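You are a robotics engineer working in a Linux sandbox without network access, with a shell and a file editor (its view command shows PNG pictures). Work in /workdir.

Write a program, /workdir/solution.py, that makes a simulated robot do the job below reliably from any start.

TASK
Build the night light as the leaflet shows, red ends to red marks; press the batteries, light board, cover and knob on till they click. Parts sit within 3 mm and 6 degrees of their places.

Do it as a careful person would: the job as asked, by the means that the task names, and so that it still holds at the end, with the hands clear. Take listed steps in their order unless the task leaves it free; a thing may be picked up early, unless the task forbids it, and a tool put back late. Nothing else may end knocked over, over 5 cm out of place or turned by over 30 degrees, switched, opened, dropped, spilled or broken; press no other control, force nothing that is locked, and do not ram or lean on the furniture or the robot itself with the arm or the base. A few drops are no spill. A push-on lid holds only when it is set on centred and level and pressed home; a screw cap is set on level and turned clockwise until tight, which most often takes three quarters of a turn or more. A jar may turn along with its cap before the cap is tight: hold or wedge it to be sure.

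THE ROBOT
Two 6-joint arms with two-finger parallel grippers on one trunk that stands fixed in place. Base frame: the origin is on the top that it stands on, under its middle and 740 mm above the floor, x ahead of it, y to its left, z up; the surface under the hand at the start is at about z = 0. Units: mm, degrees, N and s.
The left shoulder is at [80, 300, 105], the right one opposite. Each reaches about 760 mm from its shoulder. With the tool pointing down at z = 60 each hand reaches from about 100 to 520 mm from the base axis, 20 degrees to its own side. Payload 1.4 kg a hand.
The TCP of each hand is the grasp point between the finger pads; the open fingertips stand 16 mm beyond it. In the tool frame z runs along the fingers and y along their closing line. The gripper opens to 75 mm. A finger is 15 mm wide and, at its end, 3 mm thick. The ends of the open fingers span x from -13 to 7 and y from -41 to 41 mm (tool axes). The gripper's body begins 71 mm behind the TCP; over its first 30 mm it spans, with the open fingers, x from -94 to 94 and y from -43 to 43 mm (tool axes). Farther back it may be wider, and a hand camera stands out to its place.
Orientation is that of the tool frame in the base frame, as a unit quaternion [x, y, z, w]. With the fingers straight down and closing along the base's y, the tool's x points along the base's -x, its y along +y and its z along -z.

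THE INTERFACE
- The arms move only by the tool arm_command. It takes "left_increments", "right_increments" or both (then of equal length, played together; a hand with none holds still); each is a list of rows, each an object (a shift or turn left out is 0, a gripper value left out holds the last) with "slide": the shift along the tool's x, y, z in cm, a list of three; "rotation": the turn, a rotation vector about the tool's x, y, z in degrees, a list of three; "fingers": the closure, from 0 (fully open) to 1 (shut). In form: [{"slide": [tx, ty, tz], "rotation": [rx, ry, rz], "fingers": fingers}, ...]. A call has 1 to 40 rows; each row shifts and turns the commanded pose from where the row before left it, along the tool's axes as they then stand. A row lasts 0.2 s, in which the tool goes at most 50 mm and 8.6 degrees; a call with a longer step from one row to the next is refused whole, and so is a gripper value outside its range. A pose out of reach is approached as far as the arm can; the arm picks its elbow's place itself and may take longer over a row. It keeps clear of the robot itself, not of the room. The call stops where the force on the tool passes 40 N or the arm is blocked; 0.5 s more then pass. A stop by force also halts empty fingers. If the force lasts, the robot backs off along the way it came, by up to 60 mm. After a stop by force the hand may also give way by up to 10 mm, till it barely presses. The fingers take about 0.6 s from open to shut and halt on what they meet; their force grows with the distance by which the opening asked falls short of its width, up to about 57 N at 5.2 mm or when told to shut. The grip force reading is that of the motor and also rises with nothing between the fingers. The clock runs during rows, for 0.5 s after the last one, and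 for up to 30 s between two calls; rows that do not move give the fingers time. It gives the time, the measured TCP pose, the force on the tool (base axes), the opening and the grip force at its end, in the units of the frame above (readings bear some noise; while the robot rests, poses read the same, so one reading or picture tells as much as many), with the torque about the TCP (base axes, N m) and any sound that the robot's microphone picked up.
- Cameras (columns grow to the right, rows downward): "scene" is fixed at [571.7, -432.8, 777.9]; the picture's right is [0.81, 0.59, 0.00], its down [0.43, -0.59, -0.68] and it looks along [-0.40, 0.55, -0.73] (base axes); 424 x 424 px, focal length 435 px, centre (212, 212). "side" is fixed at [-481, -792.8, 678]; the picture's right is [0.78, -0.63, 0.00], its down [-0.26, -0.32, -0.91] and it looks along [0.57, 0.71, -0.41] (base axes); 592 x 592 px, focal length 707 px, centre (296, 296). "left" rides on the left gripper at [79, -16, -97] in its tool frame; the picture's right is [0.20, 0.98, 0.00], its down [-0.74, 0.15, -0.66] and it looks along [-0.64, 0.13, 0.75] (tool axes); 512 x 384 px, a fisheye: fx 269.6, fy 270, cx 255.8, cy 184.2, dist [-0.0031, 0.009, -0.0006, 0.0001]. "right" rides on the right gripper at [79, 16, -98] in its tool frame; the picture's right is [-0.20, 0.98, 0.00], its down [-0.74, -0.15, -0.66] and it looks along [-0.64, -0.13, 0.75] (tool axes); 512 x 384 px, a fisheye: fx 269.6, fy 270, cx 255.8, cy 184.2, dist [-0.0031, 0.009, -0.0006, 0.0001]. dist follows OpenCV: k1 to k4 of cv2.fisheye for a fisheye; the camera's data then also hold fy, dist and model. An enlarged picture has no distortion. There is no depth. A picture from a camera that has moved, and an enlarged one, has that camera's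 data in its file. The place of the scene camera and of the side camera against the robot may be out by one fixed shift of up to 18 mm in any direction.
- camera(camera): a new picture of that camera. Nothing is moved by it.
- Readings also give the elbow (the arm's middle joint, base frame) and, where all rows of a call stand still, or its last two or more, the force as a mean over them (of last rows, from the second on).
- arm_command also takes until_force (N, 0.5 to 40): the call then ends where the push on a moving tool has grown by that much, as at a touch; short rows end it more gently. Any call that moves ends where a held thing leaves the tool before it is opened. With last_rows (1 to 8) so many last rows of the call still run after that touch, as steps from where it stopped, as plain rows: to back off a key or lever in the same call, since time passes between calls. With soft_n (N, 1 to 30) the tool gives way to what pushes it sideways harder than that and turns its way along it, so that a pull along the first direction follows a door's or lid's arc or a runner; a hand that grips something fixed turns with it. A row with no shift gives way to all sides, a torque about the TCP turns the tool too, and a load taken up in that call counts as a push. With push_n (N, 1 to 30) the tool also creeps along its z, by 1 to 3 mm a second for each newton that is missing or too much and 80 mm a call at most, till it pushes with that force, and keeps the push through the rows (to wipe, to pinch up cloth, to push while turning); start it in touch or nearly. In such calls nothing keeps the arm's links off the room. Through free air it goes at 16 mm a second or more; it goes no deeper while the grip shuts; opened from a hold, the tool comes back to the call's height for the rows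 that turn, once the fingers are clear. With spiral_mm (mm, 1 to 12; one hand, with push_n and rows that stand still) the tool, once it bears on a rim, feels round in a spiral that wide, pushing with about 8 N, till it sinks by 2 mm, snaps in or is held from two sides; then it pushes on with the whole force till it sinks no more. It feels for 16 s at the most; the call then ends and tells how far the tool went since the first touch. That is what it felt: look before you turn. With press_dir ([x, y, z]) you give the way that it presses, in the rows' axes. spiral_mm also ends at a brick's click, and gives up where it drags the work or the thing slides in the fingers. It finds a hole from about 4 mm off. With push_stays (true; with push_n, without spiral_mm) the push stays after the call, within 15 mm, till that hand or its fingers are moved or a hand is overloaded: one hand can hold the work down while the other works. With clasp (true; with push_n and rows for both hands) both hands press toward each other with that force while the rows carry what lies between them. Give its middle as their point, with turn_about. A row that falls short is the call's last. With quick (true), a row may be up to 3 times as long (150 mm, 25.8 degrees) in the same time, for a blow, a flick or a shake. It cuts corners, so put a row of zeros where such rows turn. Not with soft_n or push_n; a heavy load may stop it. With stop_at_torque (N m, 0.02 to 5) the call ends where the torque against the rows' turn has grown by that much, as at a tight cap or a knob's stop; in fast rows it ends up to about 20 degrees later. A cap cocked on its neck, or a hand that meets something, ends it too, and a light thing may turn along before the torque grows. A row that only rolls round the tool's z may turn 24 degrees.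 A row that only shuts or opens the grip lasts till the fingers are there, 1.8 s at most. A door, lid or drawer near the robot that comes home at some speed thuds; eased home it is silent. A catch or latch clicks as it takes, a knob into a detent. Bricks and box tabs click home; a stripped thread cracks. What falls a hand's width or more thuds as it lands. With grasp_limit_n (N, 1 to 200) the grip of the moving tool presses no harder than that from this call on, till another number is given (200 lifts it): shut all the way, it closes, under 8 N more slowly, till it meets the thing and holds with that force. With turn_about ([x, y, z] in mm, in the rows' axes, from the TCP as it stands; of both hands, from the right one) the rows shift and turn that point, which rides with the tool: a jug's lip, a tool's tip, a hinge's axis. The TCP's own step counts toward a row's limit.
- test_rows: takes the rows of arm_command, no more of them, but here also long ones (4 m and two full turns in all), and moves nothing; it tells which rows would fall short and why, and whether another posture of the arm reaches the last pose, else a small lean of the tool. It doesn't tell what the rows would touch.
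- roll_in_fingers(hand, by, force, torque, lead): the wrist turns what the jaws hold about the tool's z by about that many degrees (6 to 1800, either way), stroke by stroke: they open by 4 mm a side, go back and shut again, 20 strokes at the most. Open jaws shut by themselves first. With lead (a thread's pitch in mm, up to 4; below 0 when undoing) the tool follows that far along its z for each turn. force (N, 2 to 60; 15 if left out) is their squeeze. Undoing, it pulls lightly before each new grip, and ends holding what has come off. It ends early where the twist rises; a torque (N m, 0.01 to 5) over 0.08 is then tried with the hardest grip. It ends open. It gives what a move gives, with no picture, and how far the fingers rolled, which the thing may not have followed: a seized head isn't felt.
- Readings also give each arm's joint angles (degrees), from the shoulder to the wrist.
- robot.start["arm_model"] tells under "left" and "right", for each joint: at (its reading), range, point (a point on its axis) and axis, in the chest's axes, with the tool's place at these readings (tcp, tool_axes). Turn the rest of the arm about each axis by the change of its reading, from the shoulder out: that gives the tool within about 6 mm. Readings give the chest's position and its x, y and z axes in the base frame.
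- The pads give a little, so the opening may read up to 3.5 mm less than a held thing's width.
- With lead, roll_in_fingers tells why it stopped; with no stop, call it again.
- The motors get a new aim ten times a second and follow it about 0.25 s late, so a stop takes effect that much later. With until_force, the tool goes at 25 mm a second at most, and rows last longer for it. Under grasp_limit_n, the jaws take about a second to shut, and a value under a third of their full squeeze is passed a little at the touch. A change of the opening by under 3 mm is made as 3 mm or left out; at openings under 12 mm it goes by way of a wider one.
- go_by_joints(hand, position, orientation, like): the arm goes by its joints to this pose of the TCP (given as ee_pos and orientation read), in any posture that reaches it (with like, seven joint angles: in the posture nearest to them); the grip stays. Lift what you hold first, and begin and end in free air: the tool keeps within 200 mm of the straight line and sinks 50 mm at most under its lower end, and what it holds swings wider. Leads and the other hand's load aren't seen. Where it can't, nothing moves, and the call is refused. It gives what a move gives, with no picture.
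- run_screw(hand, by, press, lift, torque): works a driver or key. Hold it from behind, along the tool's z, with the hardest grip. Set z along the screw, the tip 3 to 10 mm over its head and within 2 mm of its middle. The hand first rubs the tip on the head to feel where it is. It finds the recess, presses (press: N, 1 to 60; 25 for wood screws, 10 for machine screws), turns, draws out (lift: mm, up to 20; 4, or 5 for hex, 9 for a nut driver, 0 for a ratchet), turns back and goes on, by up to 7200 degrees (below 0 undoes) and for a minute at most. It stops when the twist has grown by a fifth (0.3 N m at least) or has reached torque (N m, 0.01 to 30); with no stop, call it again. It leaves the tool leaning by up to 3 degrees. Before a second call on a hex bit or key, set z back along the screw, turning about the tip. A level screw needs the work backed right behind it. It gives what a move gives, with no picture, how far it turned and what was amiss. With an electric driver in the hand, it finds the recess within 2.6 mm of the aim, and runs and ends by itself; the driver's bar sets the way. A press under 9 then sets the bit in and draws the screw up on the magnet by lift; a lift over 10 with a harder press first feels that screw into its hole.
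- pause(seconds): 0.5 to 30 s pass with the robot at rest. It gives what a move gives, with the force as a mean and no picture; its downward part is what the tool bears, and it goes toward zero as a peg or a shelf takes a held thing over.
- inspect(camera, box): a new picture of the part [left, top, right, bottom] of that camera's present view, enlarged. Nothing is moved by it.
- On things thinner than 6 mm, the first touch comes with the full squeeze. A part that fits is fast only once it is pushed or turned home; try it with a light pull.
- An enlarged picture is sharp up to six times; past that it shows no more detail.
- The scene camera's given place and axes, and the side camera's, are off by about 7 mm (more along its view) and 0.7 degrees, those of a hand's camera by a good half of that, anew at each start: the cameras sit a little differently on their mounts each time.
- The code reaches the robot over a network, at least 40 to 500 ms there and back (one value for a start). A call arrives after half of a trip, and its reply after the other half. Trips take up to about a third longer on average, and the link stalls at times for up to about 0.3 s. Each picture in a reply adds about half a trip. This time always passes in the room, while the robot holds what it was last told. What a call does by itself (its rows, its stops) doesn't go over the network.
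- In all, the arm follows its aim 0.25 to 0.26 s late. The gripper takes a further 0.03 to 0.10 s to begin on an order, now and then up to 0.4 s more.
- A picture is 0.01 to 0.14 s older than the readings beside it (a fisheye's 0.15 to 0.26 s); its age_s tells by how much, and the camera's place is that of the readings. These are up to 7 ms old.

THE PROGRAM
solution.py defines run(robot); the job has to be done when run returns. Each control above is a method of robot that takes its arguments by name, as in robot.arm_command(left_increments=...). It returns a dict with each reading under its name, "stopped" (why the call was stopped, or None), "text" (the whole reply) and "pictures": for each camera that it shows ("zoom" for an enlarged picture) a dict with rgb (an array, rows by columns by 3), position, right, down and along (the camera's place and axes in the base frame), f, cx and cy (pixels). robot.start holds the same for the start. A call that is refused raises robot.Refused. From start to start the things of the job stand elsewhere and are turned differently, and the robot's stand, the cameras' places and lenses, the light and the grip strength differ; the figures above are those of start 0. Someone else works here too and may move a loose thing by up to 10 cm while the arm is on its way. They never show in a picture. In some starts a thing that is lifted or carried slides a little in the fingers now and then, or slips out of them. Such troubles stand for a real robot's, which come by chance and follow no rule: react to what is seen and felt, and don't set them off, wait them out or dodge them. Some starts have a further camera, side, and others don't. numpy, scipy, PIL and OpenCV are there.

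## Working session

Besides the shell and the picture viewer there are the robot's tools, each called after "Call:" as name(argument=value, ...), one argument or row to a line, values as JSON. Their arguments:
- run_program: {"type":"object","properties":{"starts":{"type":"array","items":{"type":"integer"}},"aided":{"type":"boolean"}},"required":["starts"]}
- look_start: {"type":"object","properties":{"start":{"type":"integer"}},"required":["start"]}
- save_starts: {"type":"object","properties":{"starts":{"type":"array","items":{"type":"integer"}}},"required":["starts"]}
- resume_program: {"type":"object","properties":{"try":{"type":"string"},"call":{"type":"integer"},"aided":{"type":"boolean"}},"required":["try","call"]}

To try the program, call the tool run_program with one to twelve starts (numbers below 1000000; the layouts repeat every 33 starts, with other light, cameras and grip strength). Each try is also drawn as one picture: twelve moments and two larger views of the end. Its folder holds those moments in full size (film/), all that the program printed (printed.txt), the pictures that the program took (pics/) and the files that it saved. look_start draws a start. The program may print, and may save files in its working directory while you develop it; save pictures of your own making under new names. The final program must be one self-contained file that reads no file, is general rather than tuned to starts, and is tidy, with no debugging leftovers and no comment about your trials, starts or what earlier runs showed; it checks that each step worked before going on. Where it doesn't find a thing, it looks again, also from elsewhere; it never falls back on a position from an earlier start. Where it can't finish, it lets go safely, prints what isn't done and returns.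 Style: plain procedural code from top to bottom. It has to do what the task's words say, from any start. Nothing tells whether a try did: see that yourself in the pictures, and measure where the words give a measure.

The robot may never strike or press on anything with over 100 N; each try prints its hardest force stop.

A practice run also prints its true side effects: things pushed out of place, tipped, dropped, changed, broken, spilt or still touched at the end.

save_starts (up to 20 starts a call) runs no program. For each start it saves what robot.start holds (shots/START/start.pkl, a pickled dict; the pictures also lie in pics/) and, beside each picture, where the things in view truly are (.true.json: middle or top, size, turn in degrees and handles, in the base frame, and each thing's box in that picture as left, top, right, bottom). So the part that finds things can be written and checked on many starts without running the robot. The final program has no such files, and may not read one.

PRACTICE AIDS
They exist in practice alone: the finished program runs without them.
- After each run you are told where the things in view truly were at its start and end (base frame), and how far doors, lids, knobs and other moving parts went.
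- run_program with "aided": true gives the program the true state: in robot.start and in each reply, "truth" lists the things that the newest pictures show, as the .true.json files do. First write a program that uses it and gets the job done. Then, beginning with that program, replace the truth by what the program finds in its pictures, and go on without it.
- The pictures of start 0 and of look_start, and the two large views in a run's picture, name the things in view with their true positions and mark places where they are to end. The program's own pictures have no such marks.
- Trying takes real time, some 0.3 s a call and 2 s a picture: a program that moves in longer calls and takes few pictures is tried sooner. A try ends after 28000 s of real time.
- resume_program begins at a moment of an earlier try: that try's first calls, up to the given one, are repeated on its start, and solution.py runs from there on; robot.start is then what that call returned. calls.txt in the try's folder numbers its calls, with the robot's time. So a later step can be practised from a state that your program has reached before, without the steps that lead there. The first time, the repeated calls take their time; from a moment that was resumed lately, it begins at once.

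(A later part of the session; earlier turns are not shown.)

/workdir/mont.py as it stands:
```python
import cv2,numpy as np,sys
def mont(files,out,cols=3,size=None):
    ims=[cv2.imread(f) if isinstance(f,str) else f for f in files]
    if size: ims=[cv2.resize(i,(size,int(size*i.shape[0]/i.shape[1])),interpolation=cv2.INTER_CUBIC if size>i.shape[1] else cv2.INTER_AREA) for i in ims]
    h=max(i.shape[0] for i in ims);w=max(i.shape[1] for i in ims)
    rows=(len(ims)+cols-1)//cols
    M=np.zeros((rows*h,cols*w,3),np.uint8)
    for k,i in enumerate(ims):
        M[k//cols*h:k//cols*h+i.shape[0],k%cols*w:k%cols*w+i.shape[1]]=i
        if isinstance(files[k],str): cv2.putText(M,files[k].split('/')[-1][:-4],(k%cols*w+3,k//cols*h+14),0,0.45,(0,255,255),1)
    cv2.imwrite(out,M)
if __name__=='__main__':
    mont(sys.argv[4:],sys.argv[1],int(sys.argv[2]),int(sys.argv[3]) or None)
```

Call:
run_program(
  starts=[180,181,182,183,184,185,186,187,188,189,190,191],
)

```text
start 180: the program ran to its end; ended at 645 s after 334 calls; force stops 0; side effects: none; picture: runs/069_start180/film.png
truly, at the start (base frame, mm): lamp base middle [438.0, 168.0, 27.0], turned 120.0 degrees; wave panel middle [189.0, 1.0, 31.0], turned -110.0 degrees; hill panel middle [232.0, -14.0, 43.0], turned -110.0 degrees; mountain panel middle [275.0, -30.0, 56.0], turned -110.0 degrees; sun panel middle [317.0, -45.0, 70.0], turned -110.0 degrees; battery middle [721.0, 329.0, 7.0], turned -170.0 degrees; battery middle [529.0, 324.0, 7.0], turned 156.0 degrees; light board middle [646.0, 245.0, 8.0], turned 105.0 degrees; slotted cover middle [393.0, 430.0, 22.0], turned -63.0 degrees; dimmer knob middle [510.0, 278.0, 9.0], turned 151.0 degrees; panel rack middle [254.0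, -22.0, 10.0], turned -110.0 degrees; leaflet middle [549.0, -101.0, 133.0], turned -136.0 degrees; battery rest middle [629.0, 474.0, 7.0], turned -45.0 degrees
truly, at the end (base frame, mm): lamp base middle [439.0, 169.0, 27.0], turned 121.0 degrees; wave panel middle [437.0, 168.0, 65.0], turned -59.0 degrees; hill panel middle [428.0, 162.0, 77.0], turned -59.0 degrees; mountain panel middle [418.0, 156.0, 90.0], turned -59.0 degrees; sun panel middle [409.0, 151.0, 104.0], turned -59.0 degrees; battery middle [443.0, 217.0, 27.0], turned 121.0 degrees; battery middle [484.0, 149.0, 27.0], turned 121.0 degrees; light board middle [423.0, 159.0, 24.0], turned 121.0 degrees; slotted cover middle [439.0, 169.0, 32.0], turned 121.0 degrees; dimmer knob middle [463.0, 183.0, 51.0], turned -56.0 degrees; panel rack middle [254.0, -22.0, 10.0], turned -110.0 degrees
The night light is built.

start 181: the program ran to its end; ended at 614 s after 335 calls; force stops 0; side effects: none; picture: runs/069_start181/film.png
truly, at the start (base frame, mm): lamp base middle [214.0, 67.0, 27.0], turned -15.0 degrees; wave panel middle [224.0, -181.0, 31.0], turned -106.0 degrees; hill panel middle [268.0, -194.0, 43.0], turned -106.0 degrees; mountain panel middle [313.0, -207.0, 56.0], turned -106.0 degrees; sun panel middle [355.0, -219.0, 70.0], turned -106.0 degrees; battery middle [352.0, 205.0, 7.0], turned -56.0 degrees; battery middle [259.0, 328.0, 7.0], turned -172.0 degrees; light board middle [380.0, 90.0, 8.0], turned 161.0 degrees; slotted cover middle [233.0, 239.0, 22.0], turned -9.0 degrees; dimmer knob middle [306.0, 509.0, 9.0], turned -142.0 degrees; panel rack middle [290.0, -200.0, 10.0], turned -106.0 degrees; battery rest middle [260.0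, 430.0, 7.0], turned 0.0 degrees; leaflet middle [590.0, -26.0, 133.0], turned -95.0 degrees
truly, at the end (base frame, mm): lamp base middle [214.0, 68.0, 27.0], turned -14.0 degrees; wave panel middle [214.0, 71.0, 65.0], turned 166.0 degrees; hill panel middle [217.0, 82.0, 77.0], turned -14.0 degrees; mountain panel middle [220.0, 93.0, 90.0], turned -14.0 degrees; sun panel middle [222.0, 103.0, 104.0], turned -14.0 degrees; battery middle [168.0, 51.0, 27.0], turned -15.0 degrees; battery middle [246.0, 31.0, 27.0], turned -15.0 degrees; light board middle [219.0, 87.0, 24.0], turned -14.0 degrees; slotted cover middle [214.0, 68.0, 32.0], turned -14.0 degrees; dimmer knob middle [207.0, 41.0, 51.0], turned -159.0 degrees; panel rack middle [291.0, -200.0, 10.0], turned -106.0 degrees; battery rest middle [260.0, 430.0, 7.0], turned 0.0 degrees
The night light is built.

start 182: the program ran to its end; ended at 819 s after 410 calls; force stops 0; side effects: none; picture: runs/069_start182/film.png
truly, at the start (base frame, mm): lamp base middle [348.0, -186.0, 27.0], turned -77.0 degrees; wave panel middle [188.0, -426.0, 31.0], turned -81.0 degrees; hill panel middle [233.0, -419.0, 43.0], turned -81.0 degrees; mountain panel middle [279.0, -412.0, 56.0], turned -81.0 degrees; sun panel middle [323.0, -405.0, 70.0], turned -81.0 degrees; battery middle [455.0, 208.0, 7.0], turned -147.0 degrees; battery middle [222.0, 337.0, 7.0], turned -121.0 degrees; light board middle [308.0, 33.0, 8.0], turned -1.0 degrees; slotted cover middle [160.0, -14.0, 22.0], turned 152.0 degrees; dimmer knob middle [367.0, 241.0, 9.0], turned 145.0 degrees; battery rest middle [260.0, 230.0, 7.0], turned 0.0 degrees; panel rack middle [256.0, -415.0, 10.0], turned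 -81.0 degrees; leaflet middle [578.0, -92.0, 133.0], turned -93.0 degrees
truly, at the end (base frame, mm): lamp base middle [349.0, -187.0, 27.0], turned -77.0 degrees; wave panel middle [351.0, -186.0, 65.0], turned -77.0 degrees; hill panel middle [362.0, -184.0, 77.0], turned -77.0 degrees; mountain panel middle [373.0, -181.0, 90.0], turned 103.0 degrees; sun panel middle [383.0, -178.0, 104.0], turned 103.0 degrees; battery middle [312.0, -154.0, 28.0], turned -77.0 degrees; battery middle [330.0, -232.0, 28.0], turned -77.0 degrees; light board middle [367.0, -182.0, 24.0], turned -77.0 degrees; slotted cover middle [349.0, -187.0, 32.0], turned -77.0 degrees; dimmer knob middle [321.0, -193.0, 51.0], turned 113.0 degrees; battery rest middle [260.0, 230.0, 7.0], turned 0.0 degrees; panel rack middle [256.0, -416.0, 10.0], turned -81.0 degrees
Trying again: the first battery has moved
Trying again: the second battery is not where it was
Trying again: the second battery slipped out of the fingers
Trying again: the cover has moved
The night light is built.

start 183: the program ran to its end; ended at 730 s after 344 calls; force stops 0; side effects: none; picture: runs/069_start183/film.png
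truly, at the start (base frame, mm): lamp base middle [446.0, 118.0, 27.0], turned 158.0 degrees; wave panel middle [249.0, -31.0, 31.0], turned -127.0 degrees; hill panel middle [286.0, -58.0, 43.0], turned -127.0 degrees; mountain panel middle [323.0, -86.0, 56.0], turned -127.0 degrees; sun panel middle [358.0, -113.0, 70.0], turned -127.0 degrees; battery middle [488.0, 483.0, 7.0], turned 158.0 degrees; battery middle [593.0, 316.0, 7.0], turned -144.0 degrees; light board middle [567.0, 230.0, 8.0], turned -60.0 degrees; slotted cover middle [396.0, 344.0, 22.0], turned -119.0 degrees; dimmer knob middle [495.0, 303.0, 9.0], turned 25.0 degrees; panel rack middle [304.0, -72.0, 10.0], turned -127.0 degrees; battery rest middle [527.0, 571.0, 7.0], turned -21.0 degrees; leaflet middle [659.0, 11.0, 133.0], turned -138.0 degrees
truly, at the end (base frame, mm): lamp base middle [446.0, 118.0, 27.0], turned 158.0 degrees; wave panel middle [445.0, 115.0, 65.0], turned 157.0 degrees; hill panel middle [441.0, 105.0, 77.0], turned -23.0 degrees; mountain panel middle [437.0, 95.0, 90.0], turned -22.0 degrees; sun panel middle [432.0, 85.0, 104.0], turned 157.0 degrees; battery middle [493.0, 128.0, 27.0], turned 157.0 degrees; battery middle [420.0, 159.0, 27.0], turned 157.0 degrees; light board middle [439.0, 100.0, 24.0], turned 157.0 degrees; slotted cover middle [446.0, 118.0, 32.0], turned 157.0 degrees; dimmer knob middle [456.0, 144.0, 51.0], turned 35.0 degrees; panel rack middle [302.0, -71.0, 10.0], turned -127.0 degrees
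Trying again: the first battery is not where it was
The night light is built.

start 184: the program ran to its end; ended at 571 s after 314 calls; force stops 0; side effects: none; picture: runs/069_start184/film.png
truly, at the start (base frame, mm): lamp base middle [236.0, -22.0, 27.0], turned 177.0 degrees; wave panel middle [305.0, -233.0, 31.0], turned -66.0 degrees; hill panel middle [347.0, -214.0, 43.0], turned -66.0 degrees; mountain panel middle [389.0, -195.0, 56.0], turned -66.0 degrees; sun panel middle [430.0, -177.0, 70.0], turned -66.0 degrees; battery middle [359.0, 404.0, 7.0], turned 71.0 degrees; battery middle [532.0, 426.0, 7.0], turned 171.0 degrees; light board middle [127.0, 129.0, 8.0], turned -101.0 degrees; slotted cover middle [332.0, 141.0, 22.0], turned 39.0 degrees; dimmer knob middle [184.0, 258.0, 9.0], turned -96.0 degrees; panel rack middle [368.0, -204.0, 10.0], turned -66.0 degrees; battery rest middle [260.0, 430.0, 7.0], turned 0.0 degrees; leaflet middle [580.0, 59.0, 133.0], turned -89.0 degrees
truly, at the end (base frame, mm): lamp base middle [236.0, -22.0, 27.0], turned 178.0 degrees; wave panel middle [236.0, -24.0, 65.0], turned -2.0 degrees; hill panel middle [236.0, -35.0, 77.0], turned -2.0 degrees; mountain panel middle [235.0, -46.0, 90.0], turned -2.0 degrees; sun panel middle [235.0, -57.0, 104.0], turned -2.0 degrees; battery middle [197.0, 8.0, 27.0], turned 178.0 degrees; light board middle [235.0, -41.0, 24.0], turned 178.0 degrees; slotted cover middle [236.0, -22.0, 32.0], turned 178.0 degrees; dimmer knob middle [237.0, 6.0, 51.0], turned 66.0 degrees; battery rest middle [260.0, 430.0, 7.0], turned 0.0 degrees; panel rack middle [365.0, -206.0, 10.0], turned -66.0 degrees
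Trying again: the second battery slipped out of the fingers
The night light is built.

start 185: the program ran to its end; ended at 513 s after 303 calls; force stops 0; side effects: none; picture: runs/069_start185/film.png
truly, at the start (base frame, mm): lamp base middle [217.0, -178.0, 27.0], turned -60.0 degrees; wave panel middle [202.0, -355.0, 31.0], turned -110.0 degrees; hill panel middle [245.0, -371.0, 43.0], turned -110.0 degrees; mountain panel middle [288.0, -387.0, 56.0], turned -110.0 degrees; sun panel middle [330.0, -402.0, 70.0], turned -110.0 degrees; battery middle [112.0, 176.0, 7.0], turned -152.0 degrees; battery middle [239.0, 342.0, 7.0], turned 40.0 degrees; light board middle [509.0, 108.0, 8.0], turned -121.0 degrees; slotted cover middle [175.0, 29.0, 22.0], turned 10.0 degrees; dimmer knob middle [346.0, 114.0, 9.0], turned 62.0 degrees; battery rest middle [260.0, 230.0, 7.0], turned 0.0 degrees; panel rack middle [266.0, -379.0, 10.0], turned -110.0 degrees
truly, at the end (base frame, mm): lamp base middle [218.0, -179.0, 27.0], turned -60.0 degrees; wave panel middle [220.0, -178.0, 65.0], turned 120.0 degrees; hill panel middle [229.0, -172.0, 77.0], turned 120.0 degrees; mountain panel middle [239.0, -167.0, 90.0], turned 120.0 degrees; sun panel middle [248.0, -161.0, 104.0], turned -60.0 degrees; battery middle [173.0, -159.0, 28.0], turned -60.0 degrees; battery middle [214.0, -228.0, 27.0], turned -60.0 degrees; light board middle [234.0, -169.0, 24.0], turned -60.0 degrees; slotted cover middle [218.0, -179.0, 32.0], turned -60.0 degrees; dimmer knob middle [194.0, -193.0, 51.0], turned 59.0 degrees; panel rack middle [266.0, -379.0, 10.0], turned -110.0 degrees; battery rest middle [260.0, 230.0, 7.0], turned 0.0 degrees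; leaflet middle [552.0, -209.0, 133.0], turned -94.0 degrees
The night light is built.

start 186: the program ran to its end; ended at 602 s after 286 calls; force stops 0; side effects: none; picture: runs/069_start186/film.png
truly, at the start (base frame, mm): lamp base middle [135.0, -99.0, 27.0], turned -14.0 degrees; wave panel middle [283.0, -375.0, 31.0], turned -101.0 degrees; hill panel middle [328.0, -384.0, 43.0], turned -101.0 degrees; mountain panel middle [373.0, -393.0, 56.0], turned -101.0 degrees; sun panel middle [417.0, -401.0, 70.0], turned -101.0 degrees; battery middle [342.0, -128.0, 7.0], turned 149.0 degrees; battery middle [381.0, 297.0, 7.0], turned 68.0 degrees; light board middle [400.0, -37.0, 8.0], turned 90.0 degrees; slotted cover middle [227.0, 59.0, 22.0], turned -15.0 degrees; dimmer knob middle [409.0, 86.0, 9.0], turned -8.0 degrees; battery rest middle [260.0, 230.0, 7.0], turned 0.0 degrees; panel rack middle [351.0, -388.0, 10.0], turned -101.0 degrees; leaflet middle [615.0, -62.0, 133.0], turned -89.0 degrees
truly, at the end (base frame, mm): lamp base middle [135.0, -99.0, 27.0], turned -14.0 degrees; wave panel middle [136.0, -97.0, 65.0], turned -14.0 degrees; hill panel middle [139.0, -86.0, 77.0], turned -15.0 degrees; mountain panel middle [141.0, -75.0, 90.0], turned 165.0 degrees; sun panel middle [144.0, -65.0, 104.0], turned 166.0 degrees; battery middle [167.0, -136.0, 28.0], turned -14.0 degrees; battery middle [90.0, -116.0, 27.0], turned -14.0 degrees; light board middle [140.0, -81.0, 24.0], turned -14.0 degrees; slotted cover middle [135.0, -99.0, 32.0], turned -15.0 degrees; dimmer knob middle [129.0, -126.0, 51.0], turned 157.0 degrees; battery rest middle [260.0, 230.0, 7.0], turned 0.0 degrees; panel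 rack middle [350.0, -388.0, 10.0], turned -101.0 degrees
The night light is built.

start 187: the program ran to its end; ended at 735 s after 369 calls; force stops 0; side effects: none; picture: runs/069_start187/film.png
truly, at the start (base frame, mm): lamp base middle [312.0, -202.0, 27.0], turned 169.0 degrees; wave panel middle [130.0, -420.0, 31.0], turned -88.0 degrees; hill panel middle [176.0, -418.0, 43.0], turned -88.0 degrees; mountain panel middle [222.0, -417.0, 56.0], turned -88.0 degrees; sun panel middle [267.0, -416.0, 70.0], turned -88.0 degrees; battery middle [350.0, 60.0, 7.0], turned 152.0 degrees; battery middle [432.0, 32.0, 7.0], turned -14.0 degrees; light board middle [459.0, 156.0, 8.0], turned -159.0 degrees; slotted cover middle [206.0, 19.0, 22.0], turned -39.0 degrees; dimmer knob middle [30.0, 174.0, 9.0], turned -46.0 degrees; panel rack middle [199.0, -418.0, 10.0], turned -88.0 degrees; battery rest middle [260.0, 230.0, 7.0], turned 0.0 degrees
truly, at the end (base frame, mm): lamp base middle [312.0, -202.0, 27.0], turned 169.0 degrees; wave panel middle [312.0, -205.0, 65.0], turned -11.0 degrees; hill panel middle [310.0, -215.0, 77.0], turned -11.0 degrees; mountain panel middle [307.0, -226.0, 90.0], turned -11.0 degrees; sun panel middle [305.0, -237.0, 104.0], turned -12.0 degrees; battery middle [357.0, -182.0, 27.0], turned 169.0 degrees; battery middle [279.0, -167.0, 28.0], turned 169.0 degrees; light board middle [309.0, -221.0, 24.0], turned 169.0 degrees; slotted cover middle [312.0, -202.0, 32.0], turned 169.0 degrees; dimmer knob middle [318.0, -174.0, 51.0], turned 167.0 degrees; battery rest middle [260.0, 230.0, 7.0], turned 0.0 degrees; panel rack middle [199.0, -418.0, 10.0], turned -88.0 degrees
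Trying again: the second battery is not where it was
The night light is built.

start 188: the program ran to its end; ended at 520 s after 284 calls; force stops 0; side effects: none; picture: runs/069_start188/film.png
truly, at the start (base frame, mm): lamp base middle [207.0, -154.0, 27.0], turned -10.0 degrees; wave panel middle [309.0, -391.0, 31.0], turned -63.0 degrees; hill panel middle [350.0, -370.0, 43.0], turned -63.0 degrees; mountain panel middle [391.0, -349.0, 56.0], turned -63.0 degrees; sun panel middle [434.0, -327.0, 70.0], turned -63.0 degrees; battery middle [364.0, 337.0, 7.0], turned 123.0 degrees; battery middle [223.0, 109.0, 7.0], turned -19.0 degrees; light board middle [61.0, 113.0, 8.0], turned -139.0 degrees; slotted cover middle [206.0, 5.0, 22.0], turned -169.0 degrees; dimmer knob middle [418.0, -37.0, 9.0], turned -102.0 degrees; panel rack middle [371.0, -359.0, 10.0], turned -63.0 degrees; battery rest middle [260.0, 230.0, 7.0], turned 0.0 degrees; leaflet middle [598.0, -96.0, 133.0], turned -92.0 degrees
truly, at the end (base frame, mm): lamp base middle [207.0, -154.0, 27.0], turned -10.0 degrees; wave panel middle [207.0, -152.0, 65.0], turned -10.0 degrees; hill panel middle [209.0, -141.0, 77.0], turned -10.0 degrees; mountain panel middle [211.0, -130.0, 90.0], turned -10.0 degrees; sun panel middle [213.0, -119.0, 104.0], turned -11.0 degrees; battery middle [241.0, -189.0, 27.0], turned -10.0 degrees; battery middle [162.0, -175.0, 28.0], turned -10.0 degrees; light board middle [210.0, -136.0, 24.0], turned -10.0 degrees; slotted cover middle [207.0, -154.0, 32.0], turned -10.0 degrees; dimmer knob middle [202.0, -182.0, 51.0], turned 142.0 degrees; battery rest middle [260.0, 230.0, 7.0], turned 0.0 degrees; panel rack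 middle [371.0, -359.0, 10.0], turned -63.0 degrees
The night light is built.

start 189: the program ran to its end; ended at 664 s after 356 calls; force stops 0; side effects: none; picture: runs/069_start189/film.png
truly, at the start (base frame, mm): lamp base middle [391.0, 204.0, 27.0], turned 68.0 degrees; wave panel middle [211.0, 32.0, 31.0], turned -96.0 degrees; hill panel middle [257.0, 27.0, 43.0], turned -96.0 degrees; mountain panel middle [302.0, 22.0, 56.0], turned -96.0 degrees; sun panel middle [347.0, 17.0, 70.0], turned -96.0 degrees; battery middle [368.0, 613.0, 7.0], turned 27.0 degrees; battery middle [391.0, 554.0, 7.0], turned 7.0 degrees; light board middle [505.0, 597.0, 8.0], turned -4.0 degrees; slotted cover middle [272.0, 441.0, 22.0], turned 87.0 degrees; dimmer knob middle [184.0, 504.0, 9.0], turned 130.0 degrees; battery rest middle [260.0, 630.0, 7.0], turned 0.0 degrees; panel rack middle [279.0, 25.0, 10.0], turned -96.0 degrees
truly, at the end (base frame, mm): lamp base middle [391.0, 204.0, 27.0], turned 69.0 degrees; wave panel middle [388.0, 205.0, 65.0], turned 69.0 degrees; hill panel middle [378.0, 209.0, 77.0], turned -111.0 degrees; mountain panel middle [368.0, 213.0, 90.0], turned -111.0 degrees; sun panel middle [358.0, 217.0, 104.0], turned -112.0 degrees; battery middle [432.0, 231.0, 27.0], turned 68.0 degrees; battery middle [402.0, 156.0, 28.0], turned 68.0 degrees; light board middle [373.0, 211.0, 24.0], turned 68.0 degrees; slotted cover middle [391.0, 204.0, 32.0], turned 69.0 degrees; dimmer knob middle [417.0, 194.0, 51.0], turned -161.0 degrees; panel rack middle [276.0, 25.0, 10.0], turned -96.0 degrees; battery rest middle [260.0, 630.0, 7.0], turned 0.0 degrees
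Trying again: something lies where the board was to go
The night light is built.

start 190: the program ran to its end; ended at 669 s after 349 calls; force stops 0; side effects: none; picture: runs/069_start190/film.png
truly, at the start (base frame, mm): lamp base middle [301.0, -4.0, 27.0], turned -151.0 degrees; wave panel middle [255.0, -220.0, 31.0], turned -120.0 degrees; hill panel middle [295.0, -243.0, 43.0], turned -120.0 degrees; mountain panel middle [334.0, -267.0, 56.0], turned -120.0 degrees; sun panel middle [373.0, -289.0, 70.0], turned -120.0 degrees; battery middle [-39.0, 226.0, 7.0], turned 19.0 degrees; battery middle [384.0, 227.0, 7.0], turned 42.0 degrees; light board middle [381.0, 417.0, 8.0], turned 124.0 degrees; slotted cover middle [258.0, 218.0, 22.0], turned -93.0 degrees; dimmer knob middle [148.0, 37.0, 9.0], turned -164.0 degrees; panel rack middle [314.0, -255.0, 10.0], turned -120.0 degrees; battery rest middle [210.0, 380.0, 7.0], turned 0.0 degrees; leaflet middle [573.0, 36.0, 133.0], turned -92.0 degrees
truly, at the end (base frame, mm): lamp base middle [301.0, -4.0, 27.0], turned -151.0 degrees; wave panel middle [303.0, -6.0, 65.0], turned -151.0 degrees; hill panel middle [308.0, -16.0, 77.0], turned -151.0 degrees; mountain panel middle [313.0, -26.0, 90.0], turned -151.0 degrees; sun panel middle [319.0, -35.0, 104.0], turned -151.0 degrees; battery middle [253.0, 1.0, 27.0], turned -150.0 degrees; battery middle [322.0, 40.0, 27.0], turned -151.0 degrees; light board middle [311.0, -21.0, 24.0], turned -151.0 degrees; slotted cover middle [301.0, -4.0, 32.0], turned -151.0 degrees; dimmer knob middle [288.0, 20.0, 51.0], turned 28.0 degrees; battery rest middle [210.0, 380.0, 7.0], turned 0.0 degrees; panel rack middle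 [314.0, -255.0, 10.0], turned -120.0 degrees
Trying again: the mountain slipped out of the fingers
Trying again: the mountain slipped out of the fingers
The night light is built.

start 191: the program ran to its end; ended at 618 s after 329 calls; force stops 0; side effects: none; picture: runs/069_start191/film.png
truly, at the start (base frame, mm): lamp base middle [301.0, -47.0, 27.0], turned 15.0 degrees; wave panel middle [224.0, -288.0, 31.0], turned -106.0 degrees; hill panel middle [268.0, -301.0, 43.0], turned -106.0 degrees; mountain panel middle [312.0, -314.0, 56.0], turned -106.0 degrees; sun panel middle [355.0, -326.0, 70.0], turned -106.0 degrees; battery middle [180.0, 371.0, 7.0], turned -92.0 degrees; battery middle [379.0, 371.0, 7.0], turned -24.0 degrees; light board middle [322.0, 233.0, 8.0], turned 18.0 degrees; slotted cover middle [127.0, 116.0, 22.0], turned -163.0 degrees; dimmer knob middle [385.0, 322.0, 9.0], turned -11.0 degrees; panel rack middle [290.0, -307.0, 10.0], turned -106.0 degrees; battery rest middle [260.0, 330.0, 7.0], turned 0.0 degrees; leaflet middle [548.0, 54.0, 133.0], turned -84.0 degrees
truly, at the end (base frame, mm): lamp base middle [301.0, -47.0, 27.0], turned 16.0 degrees; wave panel middle [300.0, -45.0, 65.0], turned 15.0 degrees; hill panel middle [297.0, -34.0, 77.0], turned 15.0 degrees; mountain panel middle [294.0, -24.0, 90.0], turned -165.0 degrees; sun panel middle [291.0, -13.0, 104.0], turned -165.0 degrees; battery middle [347.0, -63.0, 27.0], turned 15.0 degrees; battery middle [270.0, -85.0, 28.0], turned 15.0 degrees; light board middle [295.0, -29.0, 24.0], turned 15.0 degrees; slotted cover middle [301.0, -47.0, 32.0], turned 15.0 degrees; dimmer knob middle [308.0, -74.0, 51.0], turned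 169.0 degrees; panel rack middle [290.0, -307.0, 10.0], turned -106.0 degrees; battery rest middle [260.0, 330.0, 7.0], turned 0.0 degrees
The night light is built.
```

```bash
cd /workdir; tail -25 measure.py | cut -c1-200; head -5 measure.py | cut -c1-250; ls runs/069_start184/pics | tr '\n' ' ' | cut -c1-1800
```

```text
import numpy as np
# base, wave, hill, mountain, sun, battery, battery, board, cover, knob: x y z yaw (true end poses of run 054)
D={156:"391 204 27 68;389 205 65 68;379 209 77 -112;369 213 90 -112;359 217 104 -112;432 231 28 68;403 156 28 68;374 211 24 69;391 204 32 68;417 194 51 0",
157:"302 -3 27 -151;303 -6 65 -151;308 -15 77 -151;313 -25 90 -151;319 -35 104 -151;253 1 28 -151;323 41 27 -151;311 -20 24 -150;302 -3 32 -151;288 21 51 0",
158:"302 -48 27 15;301 -45 65 -165;299 -34 77 15;296 -24 90 -165;293 -13 104 -166;348 -65 27 14;271 -85 27 14;298 -29 24 15;302 -48 32 15;309 -75 51 0",
159:"273 -106 27 168;272 -108 65 -12;270 -119 77 -12;268 -130 90 -12;266 -141 104 168;240 -70 27 167;318 -87 27 168;269 -124 24 168;273 -106 32 168;279 -78 51 0",
160:"270 193 27 -167;270 191 65 13;272 180 77 12;274 169 90 12;277 159 104 12;224 212 27 -167;302 229 28 -168;274 175 24 -168;270 193 32 -168;263 221 51 0",
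161:"316 -88 27 -54;318 -87 65 -53;326 -81 77 -54;335 -74 90 126;344 -67 104 126;317 -137 27 -54;269 -73 28 -53;331 -77 24 -53;316 -88 32 -54;293 -105 51 0",
162:"166 32 27 -33;167 34 65 147;173 43 77 147;179 52 90 147;185 62 104 -32;117 30 27 -33;184 -13 27 -33;176 48 24 -33;166 32 32 -33;150 9 51 0",
163:"267 129 27 173;267 126 65 -7;266 115 77 -7;264 104 90 -8;262 93 104 -7;310 151 28 172;231 162 28 173;265 110 24 173;267 129 32 173;271 156 51 0",
164:"267 -31 27 -81;269 -30 65 -81;280 -28 77 -81;291 -27 90 -81;302 -25 104 -81;233 4 27 -81;246 -75 27 -82;285 -28 24 -81;267 -31 32 -81;239 -35 51 0",
165:"151 56 27 -3;151 58 65 -3;152 69 77 -3;152 80 90 -3;152 91 104 -3;189 25 27 -4;109 30 27 -4;152 74 24 -4;151 56 32 -3;149 28 51 0",
166:"246 210 27 -122;248 209 65 58;257 203 77 58;267 197 90 -122;276 191 104 -122;244 259 28 -123;201 192 27 -123;262 200 24 -123;246 210 32 -122;222 225 51 0",
167:"181 212 27 -97;183 211 65 -96;194 210 77 -97;205 209 90 -97;216 208 104 -97;158 254 28 -97;148 175 27 -97;200 209 24 -97;181 212 32 -97;153 215 51 0"}
want=np.array([(0,2.5,65),(0,13.5,77),(0,24.5,90),(0,35.5,104),(40,-28,27.5),(40,-28,27.5),(0,19,24),(0,0,32),(0,-28,51)])
for s,t in D.items():
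    a=np.array([r.split() for r in t.split(';')],float); b,p=a[0],a[1:]
    c,n=np.cos(np.radians(b[3])),np.sin(np.radians(b[3])); d=p[:,:2]-b[:2]
    loc=np.c_[d@(c,n),d@(-n,c),p[:,2]]; sides=np.sign(loc[4:6,0]).sum(); loc[:,0]=abs(loc[:,0])
    per=np.array([180]*4+[360]*4); yaw=(p[:8,3]-b[3]+per/2)%per-per/2
    print(s,'worst mm %.1f'%np.linalg.norm(loc-want,axis=1).max(),'worst deg',abs(yaw).max(),'both bays',sides==0)
import numpy as np
# base, wave, hill, mountain, sun, battery, battery, board, cover, knob: x y z yaw (true end poses of run 054)
D={156:"391 204 27 68;389 205 65 68;379 209 77 -112;369 213 90 -112;359 217 104 -112;432 231 28 68;403 156 28 68;374 211 24 69;391 204 32 68;417 194 51 0",
157:"302 -3 27 -151;303 -6 65 -151;308 -15 77 -151;313 -25 90 -151;319 -35 104 -151;253 1 28 -151;323 41 27 -151;311 -20 24 -150;302 -3 32 -151;288 21 51 0",
158:"302 -48 27 15;301 -45 65 -165;299 -34 77 15;296 -24 90 -165;293 -13 104 -166;348 -65 27 14;271 -85 27 14;298 -29 24 15;302 -48 32 15;309 -75 51 0",
000_left.json 000_left.png 000_right.json 000_right.png 000_scene.json 000_scene.png 000_side.json 000_side.png 005_zoom.json 005_zoom.png 007_zoom.json 007_zoom.png 009_zoom.json 009_zoom.png 014_zoom.json 014_zoom.png 017_zoom.json 017_zoom.png 019_zoom.json 019_zoom.png 020_scene.json 020_scene.png 021_side.json 021_side.png 025_right.json 025_right.png 026_zoom.json 026_zoom.png 027_zoom.json 027_zoom.png 028_zoom.json 028_zoom.png 029_zoom.json 029_zoom.png 031_zoom.json 031_zoom.png 032_zoom.json 032_zoom.png 037_left.json 037_left.png 038_zoom.json 038_zoom.png 039_zoom.json 039_zoom.png 042_left.json 042_left.png 045_left.json 045_left.png 046_zoom.json 046_zoom.png 050_right.json 050_right.png 051_zoom.json 051_zoom.png 052_zoom.json 052_zoom.png 056_left.json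 056_left.png 057_zoom.json 057_zoom.png 060_left.json 060_left.png 063_zoom.json 063_zoom.png 067_zoom.json 067_zoom.png 076_zoom.json 076_zoom.png 079_zoom.json 079_zoom.png 081_zoom.json 081_zoom.png 082_zoom.json 082_zoom.png 085_zoom.json 085_zoom.png 095_zoom.json 095_zoom.png 098_zoom.json 098_zoom.png 100_zoom.json 100_zoom.png 102_zoom.json 102_zoom.png 107_zoom.json 107_zoom.png 110_left.json 110_left.png 111_zoom.json 111_zoom.png 114_zoom.json 114_zoom.png 116_zoom.json 116_zoom.png 122_zoom.json 122_zoom.png 126_zoom.json 126_zoom.png 127_zoom.json 127_zoom.png 129_zoom.json 129_zoom.png 138_zoom.json 138_zoom.png 141_zoom.json 141_zoom.png 146_zoom.json 146_zoom.png 149_zoom.json 149_zoom.png 150_zoom.json 150_zoom.png 152_zoom.json 152_zoom.png 167_zoom.json 167_zoom.png 170_zoom.json 170_zoom.png 175_zoom.json 175_zoom.png 178_zoom.json 178_zoom.png 180_zoom.json 180_zoom.png 198_zoom.json 198_zoom.png 200_zoom.json 200_zoom.png 204_zoom.json 204_zoom.png 208_zoom.json 208_zoom.png 209_zoom
```

```bash
cd /workdir && cat > t.py <<'EOF'
import re
s=open('measure.py').read()
D='''D={180:"439 169 27 121;437 168 65 -59;428 162 77 -59;418 156 90 -59;409 151 104 -59;443 217 27 121;484 149 27 121;423 159 24 121;439 169 32 121;463 183 51 0",
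181:"214 68 27 -14;214 71 65 166;217 82 77 -14;220 93 90 -14;222 103 104 -14;168 51 27 -15;246 31 27 -15;219 87 24 -14;214 68 32 -14;207 41 51 0",
182:"349 -187 27 -77;351 -186 65 -77;362 -184 77 -77;373 -181 90 103;383 -178 104 103;312 -154 28 -77;330 -232 28 -77;367 -182 24 -77;349 -187 32 -77;321 -193 51 0",
183:"446 118 27 158;445 115 65 157;441 105 77 -23;437 95 90 -22;432 85 104 157;493 128 27 157;420 159 27 157;439 100 24 157;446 118 32 157;456 144 51 0",
184:"236 -22 27 178;236 -24 65 -2;236 -35 77 -2;235 -46 90 -2;235 -57 104 -2;197 8 27 178;197 8 27 178;235 -41 24 178;236 -22 32 178;237 6 51 0",
185:"218 -179 27 -60;220 -178 65 120;229 -172 77 120;239 -167 90 120;248 -161 104 -60;173 -159 28 -60;214 -228 27 -60;234 -169 24 -60;218 -179 32 -60;194 -193 51 0",
186:"135 -99 27 -14;136 -97 65 -14;139 -86 77 -15;141 -75 90 165;144 -65 104 166;167 -136 28 -14;90 -116 27 -14;140 -81 24 -14;135 -99 32 -15;129 -126 51 0",
187:"312 -202 27 169;312 -205 65 -11;310 -215 77 -11;307 -226 90 -11;305 -237 104 -12;357 -182 27 169;279 -167 28 169;309 -221 24 169;312 -202 32 169;318 -174 51 0",
188:"207 -154 27 -10;207 -152 65 -10;209 -141 77 -10;211 -130 90 -10;213 -119 104 -11;241 -189 27 -10;162 -175 28 -10;210 -136 24 -10;207 -154 32 -10;202 -182 51 0",
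189:"391 204 27 69;388 205 65 69;378 209 77 -111;368 213 90 -111;358 217 104 -112;432 231 27 68;402 156 28 68;373 211 24 68;391 204 32 69;417 194 51 0",
190:"301 -4 27 -151;303 -6 65 -151;308 -16 77 -151;313 -26 90 -151;319 -35 104 -151;253 1 27 -150;322 40 27 -151;311 -21 24 -151;301 -4 32 -151;288 20 51 0",
191:"301 -47 27 16;300 -45 65 15;297 -34 77 15;294 -24 90 -165;291 -13 104 -165;347 -63 27 15;270 -85 28 15;295 -29 24 15;301 -47 32 15;308 -74 51 0"}
'''
open('measure.py','w').write(s[:s.index('D={')].replace('054','069')+D+s[s.index('want='):])
EOF
python3 t.py; python3 measure.py; rm -f v/*.png; P=runs/069_start184/pics; python3 mont.py v/a.png 5 240 $P/{100,102,107,111,122,138,141,146,149,150,152,167,170,175,178,180,198,200,204,208}_zoom.png
```

```text
180 worst mm 1.1 worst deg 0.0 both bays True
181 worst mm 1.2 worst deg 1.0 both bays True
182 worst mm 1.2 worst deg 0.0 both bays True
183 worst mm 1.2 worst deg 1.0 both bays True
184 worst mm 0.8 worst deg 0.0 both bays False
185 worst mm 1.1 worst deg 0.0 both bays True
186 worst mm 0.9 worst deg 1.0 both bays True
187 worst mm 1.1 worst deg 1.0 both bays True
188 worst mm 1.0 worst deg 1.0 both bays True
189 worst mm 1.1 worst deg 1.0 both bays True
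190 worst mm 0.9 worst deg 1.0 both bays True
191 worst mm 0.8 worst deg 1.0 both bays True
```

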